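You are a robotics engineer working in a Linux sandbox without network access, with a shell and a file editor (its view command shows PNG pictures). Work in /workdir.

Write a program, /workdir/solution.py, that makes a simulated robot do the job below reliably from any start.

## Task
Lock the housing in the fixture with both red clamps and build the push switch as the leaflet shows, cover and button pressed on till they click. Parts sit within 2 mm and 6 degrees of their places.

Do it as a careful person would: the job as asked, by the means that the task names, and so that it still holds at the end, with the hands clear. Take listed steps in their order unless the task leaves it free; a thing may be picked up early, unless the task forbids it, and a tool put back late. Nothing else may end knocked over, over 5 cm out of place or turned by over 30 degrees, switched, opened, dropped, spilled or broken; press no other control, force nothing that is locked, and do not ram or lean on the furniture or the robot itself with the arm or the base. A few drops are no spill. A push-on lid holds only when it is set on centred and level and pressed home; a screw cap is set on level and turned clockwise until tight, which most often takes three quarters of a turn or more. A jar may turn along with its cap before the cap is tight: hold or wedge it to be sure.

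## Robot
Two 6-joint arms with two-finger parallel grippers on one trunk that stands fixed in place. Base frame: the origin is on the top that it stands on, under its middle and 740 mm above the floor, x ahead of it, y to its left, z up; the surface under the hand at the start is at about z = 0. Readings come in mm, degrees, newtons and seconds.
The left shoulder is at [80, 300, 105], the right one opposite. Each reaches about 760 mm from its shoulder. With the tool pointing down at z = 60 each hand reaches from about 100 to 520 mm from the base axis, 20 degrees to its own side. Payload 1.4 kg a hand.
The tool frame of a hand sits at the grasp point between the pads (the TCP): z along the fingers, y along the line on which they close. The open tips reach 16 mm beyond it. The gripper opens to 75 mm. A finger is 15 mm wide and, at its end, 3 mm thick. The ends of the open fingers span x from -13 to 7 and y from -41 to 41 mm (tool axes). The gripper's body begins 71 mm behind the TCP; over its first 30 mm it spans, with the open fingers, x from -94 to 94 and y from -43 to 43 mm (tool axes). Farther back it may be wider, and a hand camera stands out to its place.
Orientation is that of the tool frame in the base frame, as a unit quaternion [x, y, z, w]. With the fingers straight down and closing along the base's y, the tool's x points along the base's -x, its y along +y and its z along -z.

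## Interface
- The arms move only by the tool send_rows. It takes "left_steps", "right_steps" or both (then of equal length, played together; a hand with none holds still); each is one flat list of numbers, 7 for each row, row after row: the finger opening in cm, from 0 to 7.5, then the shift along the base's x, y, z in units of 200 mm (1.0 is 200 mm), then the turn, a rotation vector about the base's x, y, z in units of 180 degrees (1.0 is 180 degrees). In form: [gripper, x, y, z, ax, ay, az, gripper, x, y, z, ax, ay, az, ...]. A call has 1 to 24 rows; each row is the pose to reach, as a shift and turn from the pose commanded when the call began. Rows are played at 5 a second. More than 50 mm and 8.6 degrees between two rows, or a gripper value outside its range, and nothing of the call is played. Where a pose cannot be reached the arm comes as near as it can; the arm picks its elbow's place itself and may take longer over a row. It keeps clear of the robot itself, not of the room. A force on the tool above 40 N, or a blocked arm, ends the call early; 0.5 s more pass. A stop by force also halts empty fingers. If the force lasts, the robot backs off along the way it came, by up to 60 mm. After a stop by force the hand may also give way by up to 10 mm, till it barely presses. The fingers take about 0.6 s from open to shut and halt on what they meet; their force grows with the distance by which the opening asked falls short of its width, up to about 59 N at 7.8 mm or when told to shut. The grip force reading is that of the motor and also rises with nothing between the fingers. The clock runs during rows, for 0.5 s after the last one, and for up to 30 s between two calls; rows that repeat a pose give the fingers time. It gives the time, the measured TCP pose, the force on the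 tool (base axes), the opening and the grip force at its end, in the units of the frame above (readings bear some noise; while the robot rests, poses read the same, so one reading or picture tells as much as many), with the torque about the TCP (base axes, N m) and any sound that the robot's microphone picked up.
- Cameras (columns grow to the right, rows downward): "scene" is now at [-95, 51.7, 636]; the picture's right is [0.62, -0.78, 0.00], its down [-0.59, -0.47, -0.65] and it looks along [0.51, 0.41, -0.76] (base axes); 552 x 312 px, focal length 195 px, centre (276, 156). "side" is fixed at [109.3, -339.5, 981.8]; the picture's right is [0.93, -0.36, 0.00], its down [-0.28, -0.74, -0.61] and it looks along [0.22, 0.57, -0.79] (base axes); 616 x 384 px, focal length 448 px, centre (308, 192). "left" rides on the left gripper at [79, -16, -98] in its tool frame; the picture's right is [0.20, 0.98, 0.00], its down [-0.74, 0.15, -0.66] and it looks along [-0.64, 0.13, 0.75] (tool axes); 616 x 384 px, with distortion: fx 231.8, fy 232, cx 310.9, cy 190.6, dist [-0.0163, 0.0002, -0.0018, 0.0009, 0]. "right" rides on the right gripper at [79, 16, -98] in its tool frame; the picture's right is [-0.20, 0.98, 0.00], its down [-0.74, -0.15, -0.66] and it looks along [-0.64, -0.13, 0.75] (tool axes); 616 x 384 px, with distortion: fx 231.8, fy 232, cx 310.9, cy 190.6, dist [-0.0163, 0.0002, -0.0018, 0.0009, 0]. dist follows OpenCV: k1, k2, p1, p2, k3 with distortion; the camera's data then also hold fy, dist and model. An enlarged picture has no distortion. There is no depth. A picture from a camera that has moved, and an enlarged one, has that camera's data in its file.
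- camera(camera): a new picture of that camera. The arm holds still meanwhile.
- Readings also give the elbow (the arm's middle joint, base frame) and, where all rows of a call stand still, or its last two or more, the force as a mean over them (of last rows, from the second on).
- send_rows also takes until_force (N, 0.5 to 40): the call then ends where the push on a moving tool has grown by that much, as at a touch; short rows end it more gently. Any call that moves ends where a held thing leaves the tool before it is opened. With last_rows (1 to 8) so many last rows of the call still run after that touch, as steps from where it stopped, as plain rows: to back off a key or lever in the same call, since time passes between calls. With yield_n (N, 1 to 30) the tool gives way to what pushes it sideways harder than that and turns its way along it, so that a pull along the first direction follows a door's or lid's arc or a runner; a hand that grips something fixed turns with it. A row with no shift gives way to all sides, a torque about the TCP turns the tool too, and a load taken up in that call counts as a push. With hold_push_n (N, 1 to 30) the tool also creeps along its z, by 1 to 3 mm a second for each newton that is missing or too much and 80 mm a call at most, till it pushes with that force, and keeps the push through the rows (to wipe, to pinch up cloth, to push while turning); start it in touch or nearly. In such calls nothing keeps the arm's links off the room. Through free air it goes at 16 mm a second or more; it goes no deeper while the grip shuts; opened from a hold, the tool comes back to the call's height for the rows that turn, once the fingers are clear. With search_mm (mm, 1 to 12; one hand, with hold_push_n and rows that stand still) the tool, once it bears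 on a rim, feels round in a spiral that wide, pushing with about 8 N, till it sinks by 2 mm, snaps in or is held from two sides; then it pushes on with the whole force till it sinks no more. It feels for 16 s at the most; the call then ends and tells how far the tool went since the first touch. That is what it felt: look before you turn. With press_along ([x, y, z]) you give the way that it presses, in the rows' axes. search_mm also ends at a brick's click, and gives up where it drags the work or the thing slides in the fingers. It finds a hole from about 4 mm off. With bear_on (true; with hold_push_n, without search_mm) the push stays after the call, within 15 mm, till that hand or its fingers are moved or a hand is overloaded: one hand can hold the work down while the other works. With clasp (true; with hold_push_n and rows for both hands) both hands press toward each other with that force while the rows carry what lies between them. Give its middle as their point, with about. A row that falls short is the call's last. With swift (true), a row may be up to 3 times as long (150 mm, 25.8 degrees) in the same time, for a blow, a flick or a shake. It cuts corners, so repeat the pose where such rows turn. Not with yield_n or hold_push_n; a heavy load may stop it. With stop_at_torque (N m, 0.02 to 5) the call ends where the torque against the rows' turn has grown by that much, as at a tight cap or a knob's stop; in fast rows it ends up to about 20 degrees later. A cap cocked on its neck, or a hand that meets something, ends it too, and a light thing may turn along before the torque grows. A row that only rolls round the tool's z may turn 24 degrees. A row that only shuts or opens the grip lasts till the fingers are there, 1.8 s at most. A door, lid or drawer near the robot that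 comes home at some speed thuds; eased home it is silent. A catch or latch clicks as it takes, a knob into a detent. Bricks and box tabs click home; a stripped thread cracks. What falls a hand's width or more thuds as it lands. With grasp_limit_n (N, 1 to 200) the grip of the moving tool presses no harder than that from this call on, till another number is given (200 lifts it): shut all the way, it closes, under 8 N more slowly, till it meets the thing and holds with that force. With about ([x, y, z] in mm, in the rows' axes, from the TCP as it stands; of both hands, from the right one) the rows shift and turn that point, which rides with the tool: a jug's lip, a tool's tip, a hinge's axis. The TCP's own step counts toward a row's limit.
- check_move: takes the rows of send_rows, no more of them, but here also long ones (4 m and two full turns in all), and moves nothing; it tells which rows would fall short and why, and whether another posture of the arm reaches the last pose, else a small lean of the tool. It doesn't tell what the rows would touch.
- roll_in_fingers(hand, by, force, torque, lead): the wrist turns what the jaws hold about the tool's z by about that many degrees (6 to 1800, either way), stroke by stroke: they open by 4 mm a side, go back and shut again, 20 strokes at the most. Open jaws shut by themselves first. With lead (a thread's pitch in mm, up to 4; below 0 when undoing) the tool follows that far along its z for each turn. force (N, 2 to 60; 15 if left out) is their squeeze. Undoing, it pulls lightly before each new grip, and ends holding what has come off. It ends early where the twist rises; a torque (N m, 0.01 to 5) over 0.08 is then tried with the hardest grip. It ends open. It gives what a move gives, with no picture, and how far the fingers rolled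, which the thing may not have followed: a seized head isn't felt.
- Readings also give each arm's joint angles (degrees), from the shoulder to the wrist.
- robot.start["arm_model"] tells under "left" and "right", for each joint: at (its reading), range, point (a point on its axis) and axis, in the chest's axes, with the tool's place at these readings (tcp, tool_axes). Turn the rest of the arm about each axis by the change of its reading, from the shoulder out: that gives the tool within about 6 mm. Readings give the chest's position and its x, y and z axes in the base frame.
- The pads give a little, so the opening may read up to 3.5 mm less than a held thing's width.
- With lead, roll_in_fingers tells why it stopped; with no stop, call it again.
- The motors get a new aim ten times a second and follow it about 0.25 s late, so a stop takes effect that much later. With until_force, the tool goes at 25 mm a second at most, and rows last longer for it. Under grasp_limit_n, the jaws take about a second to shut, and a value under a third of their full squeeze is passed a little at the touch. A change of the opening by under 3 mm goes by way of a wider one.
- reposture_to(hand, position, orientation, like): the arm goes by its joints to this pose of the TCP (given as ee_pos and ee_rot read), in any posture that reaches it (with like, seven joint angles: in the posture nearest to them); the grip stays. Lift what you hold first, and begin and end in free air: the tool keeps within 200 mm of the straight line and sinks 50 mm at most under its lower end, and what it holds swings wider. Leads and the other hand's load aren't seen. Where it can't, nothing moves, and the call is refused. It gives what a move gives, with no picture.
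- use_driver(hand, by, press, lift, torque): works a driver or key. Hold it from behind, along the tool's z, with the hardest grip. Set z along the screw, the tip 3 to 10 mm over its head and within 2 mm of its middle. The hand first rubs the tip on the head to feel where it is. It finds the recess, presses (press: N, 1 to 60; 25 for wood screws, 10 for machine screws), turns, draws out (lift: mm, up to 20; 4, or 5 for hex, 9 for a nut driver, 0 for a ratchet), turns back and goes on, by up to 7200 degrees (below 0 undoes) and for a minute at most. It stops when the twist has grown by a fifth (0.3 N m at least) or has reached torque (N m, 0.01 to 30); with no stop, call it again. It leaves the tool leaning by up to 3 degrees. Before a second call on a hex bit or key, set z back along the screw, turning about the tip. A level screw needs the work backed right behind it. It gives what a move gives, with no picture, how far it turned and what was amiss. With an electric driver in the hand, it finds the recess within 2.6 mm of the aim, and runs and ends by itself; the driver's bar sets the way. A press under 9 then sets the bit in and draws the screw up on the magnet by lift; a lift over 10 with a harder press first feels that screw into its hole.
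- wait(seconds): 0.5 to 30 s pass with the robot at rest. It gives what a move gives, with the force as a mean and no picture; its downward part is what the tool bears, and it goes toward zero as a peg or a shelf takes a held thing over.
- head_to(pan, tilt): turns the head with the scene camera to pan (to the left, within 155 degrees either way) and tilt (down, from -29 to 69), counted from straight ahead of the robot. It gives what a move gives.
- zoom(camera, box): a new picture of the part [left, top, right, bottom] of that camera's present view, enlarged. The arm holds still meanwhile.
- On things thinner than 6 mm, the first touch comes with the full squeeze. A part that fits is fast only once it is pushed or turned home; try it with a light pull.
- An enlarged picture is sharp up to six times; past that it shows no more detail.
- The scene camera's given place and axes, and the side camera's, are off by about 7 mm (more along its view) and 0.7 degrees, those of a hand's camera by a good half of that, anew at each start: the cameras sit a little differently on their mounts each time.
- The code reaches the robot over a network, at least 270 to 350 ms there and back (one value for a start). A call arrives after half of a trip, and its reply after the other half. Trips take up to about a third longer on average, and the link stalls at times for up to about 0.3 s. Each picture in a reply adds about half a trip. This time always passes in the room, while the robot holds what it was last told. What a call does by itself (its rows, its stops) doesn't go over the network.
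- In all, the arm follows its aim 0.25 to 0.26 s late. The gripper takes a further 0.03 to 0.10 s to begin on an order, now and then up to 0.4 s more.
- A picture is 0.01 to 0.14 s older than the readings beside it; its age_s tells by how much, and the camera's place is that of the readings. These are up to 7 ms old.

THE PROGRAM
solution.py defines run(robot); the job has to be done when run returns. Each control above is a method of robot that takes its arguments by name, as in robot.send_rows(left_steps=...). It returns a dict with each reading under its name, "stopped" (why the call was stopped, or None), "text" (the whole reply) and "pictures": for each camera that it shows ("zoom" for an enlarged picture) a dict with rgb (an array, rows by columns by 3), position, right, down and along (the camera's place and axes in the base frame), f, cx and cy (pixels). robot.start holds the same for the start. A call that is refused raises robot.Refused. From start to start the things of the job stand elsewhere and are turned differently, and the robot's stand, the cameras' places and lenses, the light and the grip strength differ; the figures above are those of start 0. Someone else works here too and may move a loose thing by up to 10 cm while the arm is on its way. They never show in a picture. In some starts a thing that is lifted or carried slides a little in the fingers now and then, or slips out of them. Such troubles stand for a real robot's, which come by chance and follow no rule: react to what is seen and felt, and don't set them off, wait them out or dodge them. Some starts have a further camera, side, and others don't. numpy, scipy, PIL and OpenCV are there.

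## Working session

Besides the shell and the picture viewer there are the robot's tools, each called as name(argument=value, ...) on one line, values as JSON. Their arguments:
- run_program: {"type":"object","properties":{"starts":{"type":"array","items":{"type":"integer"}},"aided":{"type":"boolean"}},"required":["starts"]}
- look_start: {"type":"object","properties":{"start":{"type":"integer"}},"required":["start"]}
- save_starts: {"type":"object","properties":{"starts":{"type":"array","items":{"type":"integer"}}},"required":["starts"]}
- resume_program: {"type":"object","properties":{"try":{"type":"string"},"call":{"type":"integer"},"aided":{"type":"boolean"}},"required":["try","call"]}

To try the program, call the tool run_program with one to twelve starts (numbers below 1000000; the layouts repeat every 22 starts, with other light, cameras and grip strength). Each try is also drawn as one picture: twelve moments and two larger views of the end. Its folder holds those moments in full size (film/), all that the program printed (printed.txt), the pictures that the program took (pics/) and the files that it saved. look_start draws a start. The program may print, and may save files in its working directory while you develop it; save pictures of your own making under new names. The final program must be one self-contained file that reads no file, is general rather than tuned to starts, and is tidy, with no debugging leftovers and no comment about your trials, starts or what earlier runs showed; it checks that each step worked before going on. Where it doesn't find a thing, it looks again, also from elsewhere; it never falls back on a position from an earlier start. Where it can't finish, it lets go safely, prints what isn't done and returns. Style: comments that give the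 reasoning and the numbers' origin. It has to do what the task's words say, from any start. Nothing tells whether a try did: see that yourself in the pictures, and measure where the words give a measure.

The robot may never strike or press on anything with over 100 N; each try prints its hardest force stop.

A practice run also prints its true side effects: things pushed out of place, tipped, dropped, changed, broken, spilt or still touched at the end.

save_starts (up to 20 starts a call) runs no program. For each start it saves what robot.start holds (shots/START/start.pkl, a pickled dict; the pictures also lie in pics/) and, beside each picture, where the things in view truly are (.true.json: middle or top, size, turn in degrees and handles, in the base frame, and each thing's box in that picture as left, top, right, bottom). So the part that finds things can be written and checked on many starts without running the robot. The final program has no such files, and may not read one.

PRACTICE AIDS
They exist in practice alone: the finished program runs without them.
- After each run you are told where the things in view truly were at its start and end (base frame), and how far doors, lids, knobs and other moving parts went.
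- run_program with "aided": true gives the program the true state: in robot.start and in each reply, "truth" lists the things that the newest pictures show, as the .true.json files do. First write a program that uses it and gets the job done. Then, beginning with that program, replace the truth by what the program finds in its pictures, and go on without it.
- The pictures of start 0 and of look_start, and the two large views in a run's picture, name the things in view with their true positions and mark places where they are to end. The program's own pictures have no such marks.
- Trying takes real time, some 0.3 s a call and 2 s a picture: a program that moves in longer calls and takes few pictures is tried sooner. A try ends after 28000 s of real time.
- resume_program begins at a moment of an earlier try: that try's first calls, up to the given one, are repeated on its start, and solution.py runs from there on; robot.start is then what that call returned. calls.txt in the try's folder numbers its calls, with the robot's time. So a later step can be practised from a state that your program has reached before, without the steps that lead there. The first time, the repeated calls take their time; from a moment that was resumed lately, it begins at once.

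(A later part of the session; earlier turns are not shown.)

View /workdir/v/a.png

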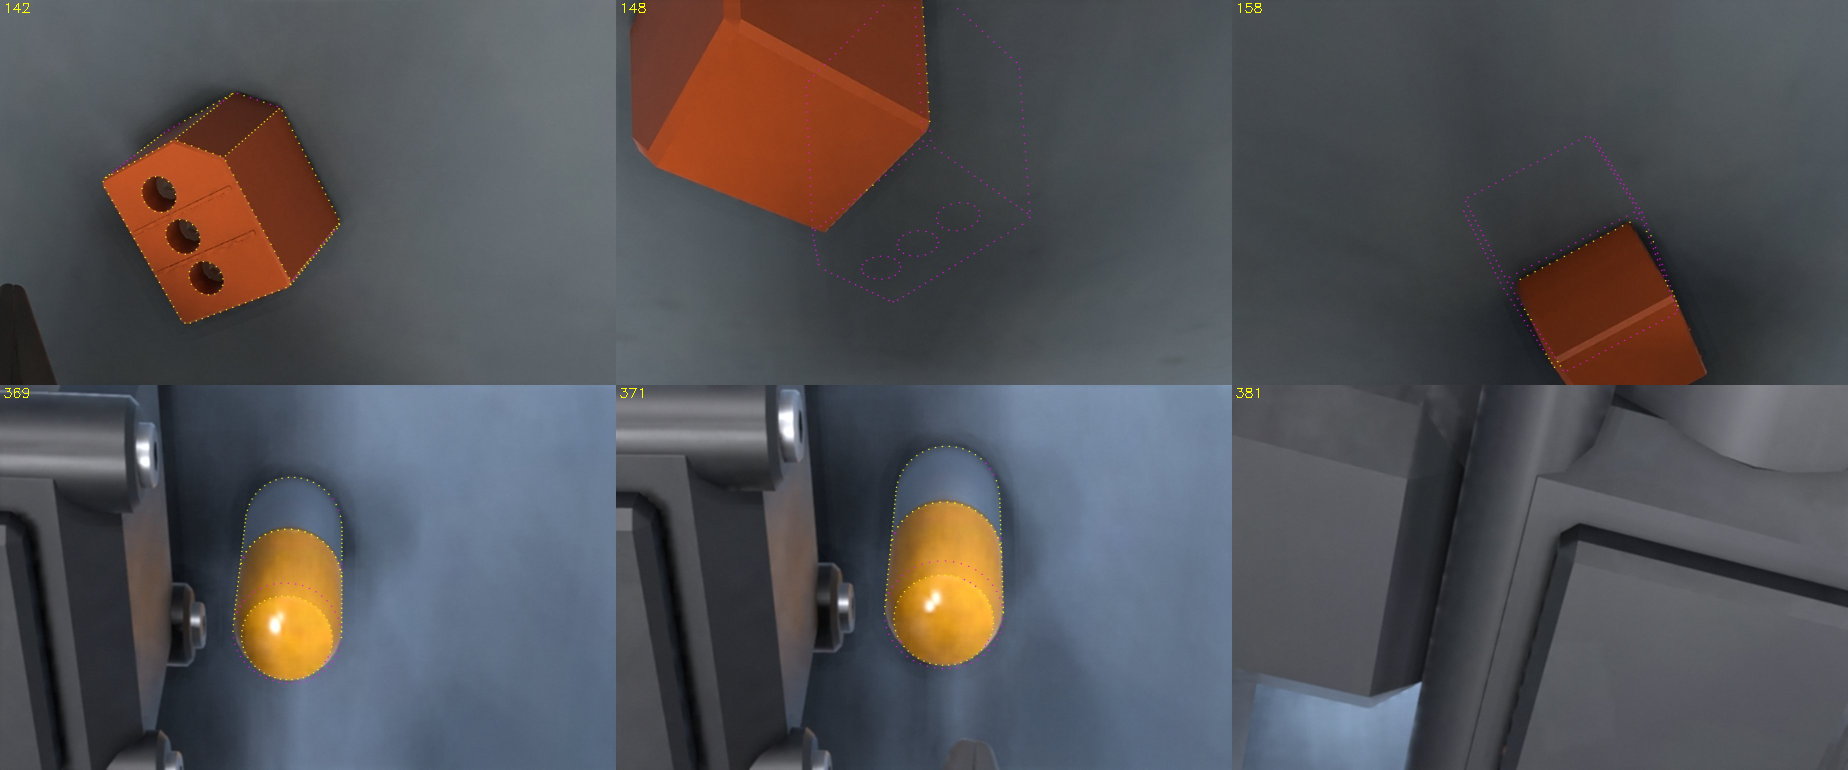

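```bash
cd /workdir && wc -l parts/*.py && cat parts/80_planning.py
```

```text
   103 parts/10_geom.py
   157 parts/20_shape.py
   158 parts/25_body.py
   185 parts/30_models.py
   127 parts/40_fit.py
   135 parts/45_search.py
   116 parts/50_belief.py
   246 parts/60_arm.py
   276 parts/70_cell.py
   353 parts/75_finding.py
   275 parts/80_planning.py
   334 parts/85_handling.py
   118 parts/90_job.py
  2583 total

# ======================================================================================
# Choosing grasps.  Costs are in rough units of risk: under 3 is easy, over 10 is a last resort.
# ======================================================================================

PAD = np.array([0, 0, TIP - 4])         # the middle of the part of the pads that grips
PITCHES = range(-50, 41, 10)            # beyond these the camera or the gripper's rail meets the bench
STAGING = 8.0                           # the cost of setting a part down and taking it anew
RAKE_DEPTH = 6                          # how much deeper than a part's edge the fingers go, where they can
STROKES = np.arange(0, 106, 15)         # lengths by which a part may be raked; in longer ones it gets away sideways

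# Further handles of upright parts, as (x, y, height of the top, turn of the closing line, width):
# the walls between the housing's pockets and the contact unit's plunger.
HANDLES = {"housing": [(x, -7, HOUSING_TOP, yaw, 9.2) for x in (-18, 18) for yaw in (90, 270)],
           "contact unit": [(0, 0, 39, yaw, 7.0) for yaw in range(0, 360, 30)]}
# Where no square grasp will do, the fingers may close askew, by these (turn, slope); the part gives way.
SKEWS = list(product((0, -12, 12, -24, 24), repeat=2))

# T is the tool's pose in the part once it is held, and width the part's between the pads; as the fingers
# begin to shut, these are the approach and the span.  The cost tells how awkward the hold is.
Grasp = namedtuple("Grasp", "T width cost approach span", defaults=[0, None, None])
# A pose on the bench, and the cost that is left from there.
Stage = namedtuple("Stage", "place rest cost")


def cheapest(choices):
    """Of tuples that begin with a cost, the one that costs least."""
    return min(choices, key=lambda choice: choice[0])


def pinch(point, yaw, pitch, slope=0):
    """The tool with its pads at a point, closing along y turned by the yaw, leaning about that line."""
    R = rot_z(yaw) @ rot_x(slope) @ rot_y(pitch) @ DOWN
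    return pose(R, point - R @ PAD)


def backed_off(T, distance, vertical):
    """Tool poses drawn back, either straight up or along the fingers."""
    return shift(z=distance) @ T if vertical else T @ shift(z=-distance)


def extent(kind, rest):
    """Lowest and highest corner of the block by which a part is gripped, when it lies in this rest."""
    x, y, z = kind.size
    corners = apply(rest, lattice((-x / 2, x / 2), (-y / 2, y / 2), (0, z)))
    return corners.min(0), corners.max(0)


def grasps(name, T, skews=SKEWS[:1]):
    """Ways to take a part that lies as T does between the pads.  One that is not upright is taken
    by its middle, so that it can be set down on another face.  A long one may be taken near an end."""
    kind, holds, found = kind_of(name), [], []
    rest = max(kind.rests(), key=lambda rest: rest[2, :3] @ T[2, :3])
    low, high = extent(kind, rest)
    for yaw in range(0, 360, 30 if kind.period == 0 and abs(rest[2, 2]) > 0.9 else 90):
        if kind.period and np.abs(rot_z(yaw)[:, 1] @ rest[:3, :3]).max() < 0.9:
            continue        # the pads would meet its corners
        length, width = (high - low)[[1, 0] if yaw % 180 == 90 else [0, 1]]
        for along in (0, -36, 36) if length > 100 else (0,):
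            x, y, _ = (low + high) / 2 + along * rot_z(yaw)[:, 0]
            depth = SEATS[name].depth if tilt_of(rest) < 1 else high[2] / 2 + 7
            holds.append((x, y, high[2] - depth, yaw, width, abs(along) / 18))
            if T[2, 3] > TALLEST_PART:      # on the fixture there may be room for a shallow hold only
                holds.append((x, y, high[2] - 6, yaw, width, abs(along) / 18 + 3))
    if tilt_of(rest) < 1:
        holds += [(x, y, top - 9, yaw, width, 2) for x, y, top, yaw, width in HANDLES.get(name, ())]
    for (x, y, lowest, yaw, width, cost), pitch, (turn, slope) in product(holds, PITCHES, skews):
        skew = np.radians(np.hypot(turn, slope))
        span = width / np.cos(skew) + 24 * np.tan(skew)         # the part faces up to 24 mm of each finger
        if span < FULL_OPENING - 8:
            # The lowest corner of the fingertips is at the given height; on a slope, that of the upper one.
            below_pad = 4 * np.cos(np.radians(pitch)) + 6 * abs(np.sin(np.radians(pitch)))
            point = np.array([x, y, max(lowest - width / 2 * np.tan(np.radians(abs(slope))), 2.5) + below_pad])
            square, askew = inv(rest) @ pinch(point, yaw, pitch), inv(rest) @ pinch(point, yaw + turn, pitch, slope)
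            found.append(Grasp(square, width, cost + (pitch / 25) ** 2 + (turn / 12) ** 2 + (slope / 9) ** 2, askew, span))
    return found


def touchdown(kind, rest, grasp):
    """The cost and the pose with which a part in this hold meets the bench, to come to this rest.  It may
    touch down on an edge, leaning by under half the angle at which it would topple."""
    tool, (low, high) = rest @ grasp.T, extent(kind, rest)
    pitch = np.degrees(np.arctan2(tool[2, 0], -tool[2, 2]))
    topple = np.degrees(np.arctan2(np.abs(tool[1::-1, 1]) @ (high - low)[:2], high[2]))
    lean = pitch - np.clip(pitch, -42, 30)
    if abs(tool[2, 1]) > 0.45 or abs(lean) > topple / 2 + 10:
        return np.inf, None
    lean = np.clip(lean, -topple / 2, topple / 2)
    touch = from_twist(np.r_[0, 0, 0, -lean * tool[:3, 1]]) @ rest
    return abs(lean) / 8, shift(z=-apply(touch, kind.corners)[:, 2].min()) @ touch


class Planner(Finder):
    def __init__(self, robot):
        super().__init__(robot)
        self.failures = []          # (side, tool pose) of attempts that came to nothing
        self.stages = {}

    def misgivings(self, arm, poses):
        """A cost for tool poses like those that failed before, and for calling on the farther arm."""
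        costs = np.full(len(poses), 1.5 * (arm.side != self.order[0]))
        for side, T in self.failures:
            apart = np.linalg.norm((poses - T)[:, :3, 3], axis=1) / 40, np.linalg.norm((poses - T)[:, :3, :3], axis=(1, 2)) / 0.5
            costs += 4 * (side == arm.side) * np.exp(-np.square(apart).sum(0))
        return costs

    def awkwardness(self, arm, poses, openings, solids, needed, vertical):
        """A cost for each tool pose and the last 40 mm to it; infinite where it cannot be done or
        leaves less than the needed room (mm)."""
        poses, openings = np.reshape(poses, (-1, 4, 4)), np.round(openings) + np.zeros(len(poses))
        joints = np.stack([arm.solve(backed_off(poses, distance, vertical)) for distance in (0, 15, 40)], 1)
        room = arm.room(joints).min(1)
        stretch = np.maximum(STRETCHED - (joints - arm.offsets)[..., 2].min(1), 0)      # leaves no reach for corrections
        costs = np.where(room > 1, 3 / (1 + np.abs(room)) + np.square(stretch / 6), np.inf)
        for opening in np.unique(openings):
            index = np.flatnonzero(np.isfinite(costs) & (openings == opening))
            if len(index):
                # The floor is let down by what the hand's balls allow for errors, as the bench has been measured.
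                # A guard is only roughly known, and at worst the robot refuses the move, so it may be tried.
                clear = self.clearance(arm, joints[index].reshape(-1, 6), opening, solids, floor=-3, daring=14)
                clear = clear.reshape(-1, 3).min(1)
                costs[index] += np.interp(arm.guard(joints[index, 0], opening), (-12, -2, 2, 12), (30, 20, 5, 0))
                costs[index] += np.where(clear > needed, 2 / (1 + np.abs(clear - needed)), np.inf)
        return costs + self.misgivings(arm, poses)

    def pick_costs(self, arm, name, options):
        """Cost and finger opening for each grasp.  The fingers stray by up to 4 mm as they come down,
        so they open wide where there is room."""
        solids, poses = self.obstacles(arm, name), self.pose(name) @ [grasp.approach for grasp in options]
        best, spans = (np.full(len(options), np.inf), np.zeros(len(options))), np.array([grasp.span for grasp in options])
        for gap in (19, 12, 7):
            openings = np.minimum(2 * np.ceil((spans + gap) / 2), FULL_OPENING)
            costs = self.awkwardness(arm, poses, openings, solids, 2.5 if gap > 7 else 0.5, self.belief.parent[name] is not None)
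            costs += np.array([grasp.cost for grasp in options]) + np.square(np.maximum(19 - (openings - spans), 0) / 4.5)
            best = np.minimum(costs, best[0]), np.where(costs < best[0], openings, best[1])
        body = apply(self.pose(name), kind_of(name).corners[::2])
        for k in np.flatnonzero(np.isfinite(best[0])):      # the hand camera has to see the part
            best[0][k] += 30 * hidden(body, apply(poses[k], arm.mount[:3, 3]), solids).mean() ** 2
        return best

    def fitting_costs(self, arm, name, options):
        """Cost and best turn in its seat for each grasp.  The camera has to look down into the seat,
        which it does up to a lean of about 35 degrees."""
        turns, solids = np.arange(0, 360, kind_of(name).period or 45), self.obstacles(arm, name)
        leans, costs = 180 - np.array([tilt_of(grasp.T) for grasp in options]), np.full((len(options), len(turns)), np.inf)
        usable = np.flatnonzero(leans < 35)
        if len(usable):
            poses = [self.seat(name, turn, SEATS[name].z + 3) @ options[k].T for k in usable for turn in turns]
            openings = np.repeat([options[k].width + 4 for k in usable], len(turns))
            costs[usable] = self.awkwardness(arm, poses, openings, solids, 0.5, True).reshape(len(usable), -1)
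        off_middle = np.array([norm(apply(grasp.T, PAD)[:2]) for grasp in options])      # it would tilt under the push
        return costs.min(1) + (leans / 25) ** 2 + (off_middle / 12) ** 2, turns[costs.argmin(1)]

    def free_places(self, name):
        """Level poses on bare bench where a part has room: at up to 20 spots, well apart, by preference
        roomy, in easy reach and near to where it is."""
        kind, solids = kind_of(name), self.solids((*SIDES, name))
        cells = GRID[ndimage.binary_erosion(ndimage.binary_closing(self.bench, iterations=2), iterations=2)]
        room = np.min([solid.distance(cells + (0, 0, 5)) for solid in solids], 0) - min(kind.size) / 2
        reach = np.linalg.norm((cells - shoulder(self.order[0]))[:, :2], axis=1)
        away = np.linalg.norm((cells - self.pose(name)[:3, 3])[:, :2], axis=1)
        merit = np.minimum(room, 90) - 0.3 * np.maximum(np.abs(reach - 380) - 100, 0) - 0.15 * away
        merit[room <= 25], spots = -np.inf, []
        while len(spots) < 20 and np.isfinite(merit).any():
            spots.append(cells[merit.argmax()])
            merit[np.linalg.norm(cells - spots[-1], axis=1) < 75] = -np.inf
        places = np.reshape([upright(*spot[:2], yaw) for spot in spots for yaw in range(0, 360, 30)], (-1, 4, 4))
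        return places[gaps(carried(places, self.load_points(name, shift(z=2))), 0, solids) > 15]

    def list_stages(self, name):
        """Where and how a part could be set down.  The cost left is that of the best grasp there by which it can
        be fitted, if it is upright, or else be turned toward upright."""
        if name not in self.stages:
            kind, places, stages = kind_of(name), self.free_places(name), []
            for rest in sorted(kind.rests()[:6], key=tilt_of):
                options, left = grasps(name, rest), np.full(len(places), STAGING * (1.5 + tilt_of(rest) / 45))
                turning = [[STAGING + touchdown(kind, stage.rest, grasp)[0] + stage.cost.min(initial=np.inf)
                            for grasp in options] for stage in stages]
                for arm in self.arms.values():
                    onward = np.min(turning, 0) if stages else self.fitting_costs(arm, name, options)[0]
                    for k in np.argsort(onward)[:min(10, np.isfinite(onward).sum())]:
                        picking = self.awkwardness(arm, places @ rest @ options[k].T, min(options[k].width + 19, FULL_OPENING),
                                                   self.obstacles(arm, name), 2.5, False)
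                        left = np.minimum(left, picking + options[k].cost + onward[k])
                stages.append(Stage(places, rest, left))
            self.stages[name] = stages
        return self.stages[name]

    def staging(self, arm, name, grasp):
        """The best way to set down a part in this hold, as (cost, its pose at the touch, its pose at rest)."""
        best, solids = (np.inf, None, None), self.obstacles(arm, name)
        for places, rest, left in self.list_stages(name):
            cost, touch = touchdown(kind_of(name), rest, grasp)
            if touch is None:
                continue
            costs = STAGING + left + cost + np.linalg.norm((places - self.pose(name))[:, :3, 3], axis=1) / 400
            trial = np.flatnonzero((costs < best[0]) & (arm.room(arm.solve(places @ touch @ grasp.T)) > 1))
            trial = trial[np.argsort(costs[trial])[:30]]
            opening = min(grasp.width + 14, FULL_OPENING)
            costs = costs[trial] + self.awkwardness(arm, places[trial] @ touch @ grasp.T, opening, solids, 2.5, False)
            if len(trial) and costs.min() < best[0]:
                best = costs.min(), places[trial[costs.argmin()]] @ touch, places[trial[costs.argmin()]] @ rest
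        return best

    def choose_grasp(self, name):
        """The cost, arm, grasp and opening that bring a part to its seat most easily, at once or by stages."""
        best = (np.inf,)
        for skews, enough in ((SKEWS[:1], 2 * STAGING), (SKEWS[1:], np.inf)):
            options, choices = grasps(name, self.pose(name), skews), []
            for arm in self.arms.values():
                picking, openings = self.pick_costs(arm, name, options)
                usable = np.argsort(picking)[:min(np.isfinite(picking).sum(), 60)]
                fitting = self.fitting_costs(arm, name, [options[k] for k in usable])[0]
                choices += [(picking[k], cost, arm, options[k], openings[k]) for k, cost in zip(usable, fitting)]
            best = cheapest([best] + [(picking + fitting, *choice) for picking, fitting, *choice in choices])
            for picking, _, arm, grasp, opening in sorted(choices, key=lambda choice: choice[0])[:30]:
                if picking + STAGING + 2 < best[0]:
                    best = cheapest([best, (picking + self.staging(arm, name, grasp)[0], arm, grasp, opening)])
            if best[0] < enough:
                break
        say("choice", name, round(best[0], 1), np.isfinite(best[0]) and (best[1].side, fmt(best[2].T), fmt(inv(best[2].T) @ best[2].approach), best[3]))
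        return best

    def unease(self, name, places):
        """How badly (mm) places on the bench suit a part: beyond a steep hand's reach, close to a shoulder, or hemmed in."""
        reach = reach_of(places)
        room = np.min([solid.distance(places * (1, 1, 0) + (0, 0, 5)) for solid in self.solids((*SIDES, name))], 0)
        return np.maximum(reach - 480, 0) + np.maximum(200 - reach, 0) + np.maximum(45 - room, 0)

    def catches(self, name):
        """Where fingertips could rake a part, as (cost, point, direction, gain for each length of stroke).
        They should reach 7 mm beyond its trailing edge.  On its top they only catch in a pocket, or
        tip it over, which brings it nearer too."""
        T, solids, found = self.pose(name), self.solids((*SIDES, name)), []
        body = [solid.moved(T) for solid in kind_of(name).shape.solids if solid.radius > 9]      # not the plunger
        middle = np.r_[body[0].middle[:2], max(solid.corners[:, 2].max() for solid in body) - 2]
        outline = self.load_points(name, shift(z=3) @ T)
        far = reach_of(middle) > 680
        for way, side, _ in (rot_z(bearing).T for bearing in range(0, 360, 20)):
            room = gaps(outline + (STROKES[:, None] * way)[:, None], 0, solids)
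            free = room > min(3, room[0] - 0.5)
            gains = (self.unease(name, middle[None]) - self.unease(name, middle + STROKES[:, None] * way)) * free.cumprod()
            for aside, beyond in product((0, -0.25, 0.25), (7, 3, -6, -14, -24) if far else (7,)) if gains.max() > 10 else ():
                ray = middle + aside * np.ptp(outline @ side) * side - np.arange(-40, 80)[:, None] * way
                within = ray[np.min([solid.distance(ray) for solid in body], 0) < 0.5]
                if len(within) > 8 - beyond:
                    found.append(((7 - beyond) / 4 + 2 * (beyond < 0) + 8 * abs(aside), within[-1] - beyond * way, way, gains))
        return sorted(found, key=lambda catch: catch[0] - catch[3].max() / 20)

    def choose_stroke(self, name):
        """The cost, the arm, the tool's pose in the part and the move by which to rake a part to a better place.
        A hand that leans should be drawn back along itself, or it may squeeze the part outward."""
        T, tips, best = self.pose(name), lattice((-6, 6), (-2.8, 2.8), [TIP]), (np.inf,)
        own = [solid.moved(T) for solid in kind_of(name).shape.solids]
        for (cost, point, way, gains), arm in product(self.catches(name), self.arms.values()):
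            if cost - gains.max() / 20 > best[0]:
                break
            x, y, _ = point - shoulder(arm.side)
            turns = [rot_z(np.degrees(np.arctan2(y, x))) @ rot_y(pitch) @ rot_z(roll) @ DOWN
                     for pitch in (*range(-72, -40, 3), *range(-40, 41, 10)) for roll in range(-112, 113, 16)]
            poses = np.array([pose(R, point - R @ tips[(tips @ R[2]).argmin()]) for R in turns])
            deeper = shift(z=-RAKE_DEPTH * (reach_of(point) < CLOSE))
            joints = arm.solve(np.array([shift(*length * way) @ deeper @ poses for length in STROKES]))
            solids, usable, rooms = self.obstacles(arm, name), np.flatnonzero(arm.room(joints[0]) > 0), np.full(len(poses), 30.0)
            usable = usable[self.clearance(arm, arm.solve(shift(z=10) @ poses[usable]), 0, own) > 0.5]
            costs = cost + 1 + poses[:, 2, 2] + 8 * (np.linalg.norm(poses[:, :2, 2], axis=1) + poses[:, :3, 2] @ way)
            costs += self.misgivings(arm, poses)
            for length, gain, along in zip(STROKES, gains, joints):
                usable = usable[arm.room(along[usable]) > 0]
                rooms[usable] = np.minimum(rooms[usable], self.clearance(arm, along[usable], 0, solids, floor=-4))
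                usable = usable[rooms[usable] > 1]
                for k in usable if gain > 10 else ():
                    best = cheapest([best, (costs[k] + 6 / (1 + rooms[k]) - gain / 20, arm, inv(T) @ poses[k], length * way)])
        say("stroke", name, best[0], len(best) > 1 and (best[1].side, fmt(T @ best[2]), np.round(best[1].solve(T @ best[2])), best[3], apply(best[2], (0, 0, TIP))))
        return best
```

```bash
cd /workdir && cat parts/85_handling.py
```

```text
# ======================================================================================
# Picking up, setting down, fitting and pressing
# ======================================================================================

GRIP_FORCE = 35
WING, WING_WIDTH = (0, 0, 90.5), 7.8        # where a clamp is gripped


class Handler(Planner):
    def __init__(self, robot):
        super().__init__(robot)
        self.attempt = None         # the side and tool pose of what is being tried
        self.source = None          # where the held part came from
        self.fitted, self.snapped = set(), set()
        self.presses = dict.fromkeys(PARTS, 0)

    def confirm(self, arm, name):
        if not self.look(arm, name)[0]:
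            if name in PARTS:
                self.lose(name)
            raise Setback(f"the {name} is not where it was")

    def close_on(self, arm, name, grasp, opening):
        """Come down over a thing, lining up by eye, and grip it.  Gives the way back, as a function of the tool's pose."""
        def target():
            return self.pose(name) @ grasp.approach

        def above(T):
            return backed_off(T, rise if vertical else rise / -T[2, 2], vertical)

        vertical, gap = self.belief.parent[name] is not None, (opening - grasp.span) / 2
        top = apply(self.pose(name), kind_of(name).corners)[:, 2].max()
        rise = top + 10 - apply(target(), lattice((-6, 6), (-opening / 2, opening / 2), [TIP]))[:, 2].min()
        self.call_on(arm)
        self.attempt, arm.grip = (arm.side, target()), opening
        self.travel(arm, arm.solve(above(target())))
        for _ in range(1 if gap > 7 else 3):
            self.confirm(arm, name)
            if not arm.settle(above(target()), within=gap / 4, height=4):
                break
        arm.move(target())
        for _ in range(2):
            self.confirm(arm, name)
            if not arm.settle(target(), within=1.3):
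                break
        arm.set_fingers(0, grasp_limit_n=GRIP_FORCE)
        if not max(grasp.width - 5, 2) < arm.opening < grasp.span + 2.5:
            arm.set_fingers(opening)
            arm.withdraw(above(arm.T))
            raise Setback(f"the fingers did not close on the {name}")
        return above

    def pick(self, arm, name, grasp, opening):
        above, self.source = self.close_on(arm, name, grasp, opening), self.pose(name)
        # The pads have centred the part and turned it square to themselves.
        T, pad = self.belief.relative(arm.tool, name)[0], apply(grasp.T, PAD)
        square = Rotation.align_vectors([[0, 1, 0]], [T[:3, :3] @ grasp.T[:3, 1]])[0].as_matrix() @ T[:3, :3]
        self.belief.put(name, pose(square, apply(T, pad) * (1, 0, 1) - square @ pad), np.zeros((6, 6)), arm.tool)
        arm.held, arm.width = name, max(grasp.width, arm.opening)
        skew = norm(to_twist(inv(grasp.T) @ grasp.approach)[3:])
        self.may_slide(arm, 0.8 + skew / 8, 0.4 + skew / 20, 0.7 + skew / 2, 2 + skew / 4)
        say("closed", arm.opening, grasp.width, grasp.span)
        arm.withdraw(shift(z=4) @ arm.T, shift(z=4) @ above(arm.T))
        self.check_hold(arm)

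    def may_slide(self, arm, along, across, twist, swing):
        """Allow for the held part to shift along the pads and across them, to twist, and to swing between them."""
        A = adjoint(inv(self.belief.value[arm.held]) @ shift(*PAD))
        self.belief.loosen(arm.held, A @ spread(along, across, along, twist, swing, twist) @ A.T)

    def landmarks(self):
        """The large things from which the seats are reckoned."""
        return ["fixture"] + [name for name in ("housing", "cover") if name in self.fitted]

    def check_hold(self, arm, at_seat=False):
        """Measure how the part sits in the fingers now, since it may have slid, and where its seat is.
        Down in its seat its neighbours may hide it."""
        name = arm.held
        self.may_slide(arm, 0.5, 0.1, 0.2, 1.5)
        view = self.picture(arm, name, *[SEATS[name].base] * at_seat)
        if at_seat and not any([self.measure(view, landmark) for landmark in self.landmarks()]):
            raise Setback("the fixture cannot be made out")
        if not self.measure(view, name) and not (at_seat and self.fit(view, name).length <= LEAST_EDGES):
            # It has slid far or, if it is held by something round, it has turned.
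            self.may_slide(arm, 3, 0.3, 3, 10)
            hold = self.belief.value[name]
            fits = [self.fit(view, name, self.pose(name) @ upright(0, 0, turn)) for turn in range(-30, 31, 15)]
            self.belief.value[name] = inv(arm.T) @ max(fits, key=merit_of).T
            if not self.measure(view, name):
                self.belief.value[name] = hold
                raise Setback(f"the {name} cannot be made out in the fingers")

    def let_go(self, arm, wider, base, T, doubt):
        """Open by so many mm; the part is then taken to lie at T in its base."""
        arm.relax()
        arm.set_fingers(arm.width + wider)
        self.belief.put(arm.held, T, doubt, base)
        arm.held = None

    def set_down(self, arm, touch, rest):
        name = arm.held
        tool = touch @ inv(self.belief.value[name])
        self.attempt = arm.side, tool
        self.travel(arm, arm.solve(backed_off(tool, 30, False)))
        arm.move(shift(z=4) @ tool)
        arm.move(shift(z=-5) @ tool, touching=True)        # the arm knows the bench's height to about 3 mm
        self.let_go(arm, 14, None, rest, level_spread(rest, 4, 0.3, 0.1, 6))
        arm.withdraw(backed_off(arm.T, 38, False))
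        if tilt_of(rest) < 10 and name not in self.tumbled:
            self.confirm(arm, name)
        else:
            self.lose(name)     # its other faces look much alike, so all rests are weighed anew

    def rake(self, arm, name, stroke, move):
        """Draw a part along the bench with the shut fingers."""
        def raised(T, height):
            return arm.solve(T) - height * (arm.dip(tip) if height > 0 else arm.sink(arm.solve(T)))

        def starts():
            """The picture may show that the planned start is a little beyond the arm's joints or inside a guard."""
            tool = self.pose(name) @ stroke
            ways = [rot_z(bearing)[:, 0] for bearing in range(0, 360, 20)] if close else [unit(move)]
            away = max(ways, key=lambda way: arm.guard(arm.solve(shift(*3 * way) @ tool)[None], 0)[0])
            poses = [shift(*back * away) @ tool for back in range(0, 11, 2)]
            return [T for T in poses if arm.room(arm.solve(T)) > -0.5] or [tool]

        self.call_on(arm)
        tool = self.pose(name) @ stroke
        tip = apply(tool, (0, 0, TIP))
        self.attempt, arm.grip, close = (arm.side, tool), 0, reach_of(tip) < CLOSE
        self.travel(arm, raised(tool, 25))
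        for _ in range(2):
            self.confirm(arm, name)
            with suppress(Barred):
                arm.follow([raised(starts()[0], 12)])
        # Farther out the fingers may land on the edge; aiming at the bench's level makes them bear on it with 2 or 3 N.
        depth = RAKE_DEPTH if close else tip[2] - 4
        for tool in starts():
            path = [arm.solve(tool)] + [raised(shift(*t * move) @ tool, -depth) for t in np.linspace(0, 1, 16)]
            with suppress(Barred):
                arm.follow(path, touching=True)
                break
        else:
            raise Setback(f"the {name} is too near to the robot's body")
        say("raked", fmt(inv(shift(*move) @ tool) @ arm.T), arm.force, fmt(tool), fmt(self.pose(name) @ stroke))
        self.belief.put(name, shift(*move) @ self.pose(name), spread(12, 12, 1, 1, 1, 15))
        self.lose(name)
        arm.follow([arm.joints - 35 * arm.sink(arm.joints)], touching=True)

    def push(self, arm, name, force):
        """Press straight down, ever harder, until something snaps or the force (N) is reached.  The
        reading is rough, but it keeps the push clear of the robot's own stop at 40 N."""
        start, heard = arm.T, len(arm.sounds)
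        for push in np.arange(6, force + 1, 6):
            arm.follow([arm.solve(shift(z=-push / STIFFNESS) @ start)], touching=True)
            say("push", push, fmt(self.belief.relative("fixture", arm.tool)[0]), arm.force, arm.sounds[heard:])
            if arm.sounds[heard:] or arm.force > min(force + 6, 28) or arm.T[2, 3] < start[2, 3] - 8:
                break

    def note_snap(self, arm, name, heard):
        if SEATS[name].snaps and any("snap" in sound or "click" in sound for sound in arm.sounds[heard:]):
            self.snapped.add(name)

    def insert(self, arm, turn):
        """Lower the held part into its seat, lining it up by eye above each gate.  If it does not pass,
        the next tries aim a little aside, first along the fingers' x, which the camera judges worst."""
        name, seat, heard = arm.held, SEATS[arm.held], len(arm.sounds)

        def tool_at(z, aside=(0, 0)):
            T = self.seat(name, turn, z) @ inv(self.belief.value[name])
            return shift(*T[:2, :2] @ aside) @ T

        def height():
            return self.belief.relative(seat.base, name)[0][2, 3]

        def lower(gate, aside):
            """Gives whether the part passed the gate."""
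            for look in range(4):
                above = tool_frame(arm.side, arm.solve(tool_at(gate - 1, aside)) - 5.5 * dip) @ self.belief.value[arm.tool]
                if not arm.settle(above, within=0.6, point=self.belief.value[name][:3, 3]) and look:
                    break
                self.check_hold(arm, at_seat=True)
            say("entry", fmt(inv(self.seat(name, turn, gate)) @ self.pose(name)))
            path, last = [arm.joints + t * (height() - gate + 3) * dip for t in (0.5, 1)], gate == seat.gates[-1]
            if last:
                # Aiming 12 mm too deep presses it home with about 6 N.
                path += [arm.solve(tool_at(z, aside)) for z in np.arange(gate - 6, seat.z - 12, -4)]
            arm.follow(path, touching=True)
            for _ in range(0 if last else 3):
                if height() > gate - 2:     # friction may have stopped the shoulder short
                    arm.nudge((height() - gate + 3) * dip)
            say("down", fmt(inv(self.seat(name, turn, 0)) @ self.pose(name)), arm.force, arm.sounds[heard:])
            if last and seat.snaps and not arm.sounds[heard:]:
                self.push(arm, name, 12)        # much more would slide the part in the fingers
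            self.note_snap(arm, name, heard)
            if name in self.snapped:
                return True
            self.check_hold(arm, at_seat=True)
            say("seen", fmt(inv(self.seat(name, turn, 0)) @ self.pose(name)))
            # From halfway down its pocket a part drops home, or else it is pressed.
            return height() < (gate - 1.5 if not last else seat.z + 1.5 if seat.snaps else (seat.z + gate) / 2 + 0.5)

        self.attempt, dip = (arm.side, tool_at(seat.z + 3)), arm.dip(self.seat(name)[:3, 3])
        self.travel(arm, arm.solve(tool_at(seat.gates[0] + 22)))
        self.check_hold(arm, at_seat=True)
        for gate in seat.gates:
            for aside in ((0, 0), (0, 0), (1.4, 0), (-1.4, 0), (0, 1.2), (0, -1.2)):
                if name in self.snapped or lower(gate, aside):
                    break
                arm.withdraw(shift(z=gate + 4 - height()) @ arm.T)
            else:
                raise Setback(f"the {name} does not go in")
        doubt = spread(0.4, 0.4, 0.5 if name in self.snapped else 2, 0.7, 0.7, 0.7)
        self.let_go(arm, 5, seat.base, upright(seat.x, seat.y, turn, seat.z), doubt)
        arm.withdraw(shift(z=28) @ arm.T)
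        self.check_seat(arm, name)

    def off_seat(self, name):
        """How far (mm) a part lies beside or above its seat, and its tilt.  It cannot lie below."""
        T = inv(self.seat(name)) @ self.pose(name)
        return norm([*T[:2, 3], max(T[2, 3], 0)]), tilt_of(T)

    def has_entered(self, name):
        """Whether a part is in line with its seat and so far down that it can be pressed home."""
        T, period = inv(self.seat(name)) @ self.pose(name), kind_of(name).period
        twist = period and abs(wrap(yaw_of(T), period))
        return norm(T[:2, 3]) < 3.5 and T[2, 3] < 10 and max(tilt_of(T), twist) < 12

    def check_seat(self, arm, name):
        """Measure a part that should be in its seat, from a second place if it is not made out at once."""
        for again in (False, True):
            view = self.picture(arm, name, SEATS[name].base)
            for landmark in self.landmarks():
                self.measure(view, landmark)
            if self.measure(view, name):
                break
            self.belief.loosen(name, spread(2, 2, 5, 6, 6, 4))
            arm = None if again else self.go_and_see(self.pose(name)[:3, 3], 170, afresh=True)
            if arm is None:
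                self.lose(name)
                raise Setback(f"the {name} is not in its place")
        distance, tilt = self.off_seat(name)
        say("seat", name, fmt(inv(self.seat(name)) @ self.pose(name)))
        # The job allows 2 mm and 6 degrees.  A part that has snapped or was pressed can be nowhere but home,
        # so its picture only has to rule out that it has come off again.
        sure = name in self.snapped or self.presses[name] > 0
        if distance < (3.5 if sure else 2) and tilt < 5 and (name in self.snapped or not SEATS[name].snaps):
            self.fitted.add(name)
        else:
            self.snapped.discard(name)

    def press(self, name):
        """Press a part home with the fingertips."""
        kind, span, choices = kind_of(name), SEATS[name].span, []
        point = np.array([0, 0, kind.size[2] + 4 if name != "housing" else HOUSING_TOP + 4])
        yaws = range(90, 450, 180 if span > 20 else 90)
        options = [pinch(point, yaw, pitch) for yaw in yaws for pitch in (0, -10, 10, -20, 20)]
        for arm in self.arms.values():
            costs = self.awkwardness(arm, self.pose(name) @ options, span, self.obstacles(arm, name), 0.5, True)
            choices += [(cost + (180 - tilt_of(T)) / 10, arm, T) for cost, T in zip(costs, options)]
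        cost, arm, T = cheapest(choices)
        if not np.isfinite(cost):
            raise Setback(f"the {name} cannot be pressed")
        self.call_on(arm)
        self.attempt, arm.grip, heard = (arm.side, self.pose(name) @ T), span, len(arm.sounds)
        self.travel(arm, arm.solve(shift(z=20) @ self.pose(name) @ T))
        for rise in (20, 5):
            self.look(arm, SEATS[name].base, name)
            arm.settle(shift(z=rise - 2) @ self.pose(name) @ T, within=1.0)
        arm.move(self.pose(name) @ T, touching=True)
        self.push(arm, name, 30 if SEATS[name].snaps else 12)
        self.note_snap(arm, name, heard)
        self.presses[name] += 1
        arm.relax()
        arm.set_fingers(span)
        arm.withdraw(shift(z=25) @ arm.T)
        arm.set_fingers(45)         # out of the camera's way
        self.belief.loosen(name, spread(0.5, 0.5, 3, 3, 3, 1))
        self.check_seat(arm, name)

    # ---- The clamps ---------------------------------------------------------------------

    def clamp_angle(self, name):
        return -CLAMPS[name] * yaw_of(self.belief.value[name])

    def measure_clamp(self, arm, name, expected):
        """Find a clamp's angle: near the expected one, or else wherever it fits best."""
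        def assume(angle):
            self.belief.put(name, clamp_pose(CLAMPS[name], angle), spread(0.3, 0.3, 0.3, 0.1, 0.1, 4), "fixture")

        def merit(angle):
            assume(angle)
            return self.fit(view, name).merit

        assume(expected)
        view = self.picture(arm, name, "housing")
        for landmark in self.landmarks():
            self.measure(view, landmark)
        if not self.measure(view, name):
            assume(max(range(0, 91, 10), key=merit))
            self.measure(view, name)

    def turn_clamp(self, name):
        """Take a clamp by its wing and turn it toward shut, as far as one hold allows.  It clicks at 90
        degrees; the hand goes 4 further, since the wrist trails under load."""
        def clamp_at(angle):
            return self.pose("fixture") @ clamp_pose(CLAMPS[name], angle)

        angles, choices = np.linspace(self.clamp_angle(name), 94, 13), []
        holds = [(pinch(WING, yaw, pitch), (pitch / 20) ** 2) for yaw in (90, 270) for pitch in range(-30, 31, 10)]
        options = [Grasp(T, WING_WIDTH, cost, T, WING_WIDTH) for T, cost in holds]
        for arm in self.arms.values():
            costs = self.awkwardness(arm, [clamp_at(angle) @ grasp.T for grasp in options for angle in angles], 24,
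                                     self.obstacles(arm, name), 2.5, True).reshape(len(options), -1)
            for grasp, along, count in zip(options, costs, np.isfinite(costs).cumprod(1).sum(1)):
                if count > 2:
                    regrasp = (count < len(angles)) * (STAGING + 5 - count / 3)
                    choices.append((along[:count].max() + grasp.cost + regrasp, arm, grasp, count))
        if not choices:
            raise Setback(f"the {name} is out of reach")
        _, arm, grasp, count = cheapest(choices)
        above = self.close_on(arm, name, grasp, 24)
        hold, heard = inv(clamp_at(self.clamp_angle(name))) @ arm.T, len(arm.sounds)
        arm.move(*[clamp_at(angle) @ hold for angle in angles[1:count]], touching=True)
        say("turned", fmt(inv(self.pose("fixture")) @ arm.T @ inv(hold)), self.robot.last[arm.side + "_wrist_force"], arm.sounds[heard:])
        arm.relax()
        arm.set_fingers(24)
        arm.withdraw(above(arm.T))
        self.belief.loosen("housing", spread(0.2, 0.2, 0.3, 0.2, 0.2, 0.2))
        self.measure_clamp(arm, name, min(90, angles[count - 1]))
        say("clamp", name, self.clamp_angle(name))
        if self.clamp_angle(name) > (80 if arm.sounds[heard:] else 87):
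            self.fitted.add(name)
```

```bash
cd /workdir && cat parts/90_job.py
```

```text
# ======================================================================================
# The job
# ======================================================================================

STEPS = ["housing", *CLAMPS, *list(PARTS)[1:]]      # the leaflet's order


class Job(Handler):
    troubles = 0        # setbacks since the last recovery

    def deliver(self, arm, to_bench=False):
        """Fit the held part, or set it down if a new grasp serves better, at worst where it came from."""
        name = arm.held
        grasp = Grasp(inv(self.belief.value[name]), arm.width)
        (fitting,), (turn,) = ([np.inf], [0]) if to_bench else self.fitting_costs(arm, name, [grasp])
        staging, touch, rest = self.staging(arm, name, grasp) if fitting > STAGING else (np.inf, None, None)
        say("deliver", name, fitting, staging, touch is not None and fmt(touch))
        if fitting < staging:
            self.presses[name] = 0
            self.insert(arm, turn)
        elif np.isfinite(staging):
            self.set_down(arm, touch, rest)
        else:
            self.set_down(arm, self.source, self.source)

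    def advance(self, name):
        """Do whatever brings a step nearer to its end, judging by where things are now."""
        self.attempt = None
        holders = [arm for arm in self.arms.values() if arm.held]
        if name in CLAMPS:
            self.turn_clamp(name)
        elif holders:
            self.deliver(holders[0], to_bench=name in self.tumbled)        # there its faces can be told apart
        elif name not in self.known:
            self.find(name)
        elif self.belief.parent[name] and self.has_entered(name) and self.presses[name] < 2:
            self.press(name)
        else:
            self.fetch(name)

    def fetch(self, name):
        """Pick a part up, unless it is better raked to an easier place first.  Slender ones may tip over."""
        grasp, size = self.choose_grasp(name), kind_of(name).size
        raking = 15 + 3 * size[2] / min(size[:2])
        stroke = self.choose_stroke(name) if grasp[0] > raking - 5 and not self.belief.parent[name] else [np.inf]
        if raking + stroke[0] < grasp[0]:
            self.rake(stroke[1], name, *stroke[2:])
        elif np.isfinite(grasp[0]):
            self.pick(grasp[1], name, *grasp[2:])
        else:
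            self.lose(name)         # a fresh look may show it otherwise
            raise Setback(f"the {name} cannot be gripped")

    def recover(self):
        """After a setback: note what failed, find out what the hands hold, and get them into free air."""
        if self.attempt:
            self.failures.append(self.attempt)
        for arm in self.arms.values():
            if arm.held:
                arm.set_fingers(0)
                if arm.opening < max(arm.width - 8, 2):
                    self.lose(arm.held)
                    arm.held = None
            elif arm.grip == 0 and arm.opening > 2:
                arm.set_fingers(arm.opening + 12)
            if self.clearance(arm, arm.joints[None], arm.opening, self.obstacles(arm), floor=TALLEST_PART)[0] < TRAVEL_ROOM:
                arm.withdraw(self.retreat(arm))

    def retreat(self, arm):
        """Where to draw a hand back to: straight up or along its fingers.  If even that has failed, the clearest way aslant."""
        def clearness(T):
            room = self.clearance(arm, arm.way_out(T), arm.opening, self.obstacles(arm))
            return room[-1] + 3 * room.min()

        if self.troubles > 1:
            bearings = self.random.uniform(0, 360, 8)
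            return max((shift(*rot_z(bearing) @ (25, 0, 25)) @ arm.T for bearing in bearings), key=clearness)
        return max((backed_off(arm.T, 35, vertical) for vertical in (True, False)), key=lambda T: min(arm.room(arm.solve(T)), 0))

    def insist(self, action, done, tries):
        """Repeat an action until it is done, recovering from setbacks."""
        for _ in range(tries):
            if done():
                break
            try:
                if self.troubles:
                    self.recover()
                self.troubles = 0
                action()
            except Exception as trouble:        # a refused call or a failed computation is a setback too
                print(f"setback: {trouble}")
                say("SETBACK", trouble, "" if isinstance(trouble, Setback) else __import__("traceback").format_exc())
                self.troubles += 1
        return done()

    def build(self):
        if not self.insist(self.survey, lambda: "left clamp" in self.known, 3):
            return
        for name in PARTS:      # all are found first, so that the fingers can keep clear of them
            self.insist(lambda: self.find(name), lambda: name in self.known, 2)
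        for name in STEPS:
            self.stages.clear()
            if not self.insist(lambda: self.advance(name), lambda: name in self.fitted, 24):
                return

    def finish(self):
        for arm in self.arms.values():
            self.insist(lambda: self.deliver(arm, to_bench=True), lambda: not arm.held, 3)
            self.insist(lambda: self.park(arm), arm.is_parked, 3)
        missing = [name for name in STEPS if name not in self.fitted]
        print("not done: " + ", ".join(missing) if missing else "the switch is built and clamped")


def run(robot):
    job = Job(robot)
    job.build()
    job.finish()
```

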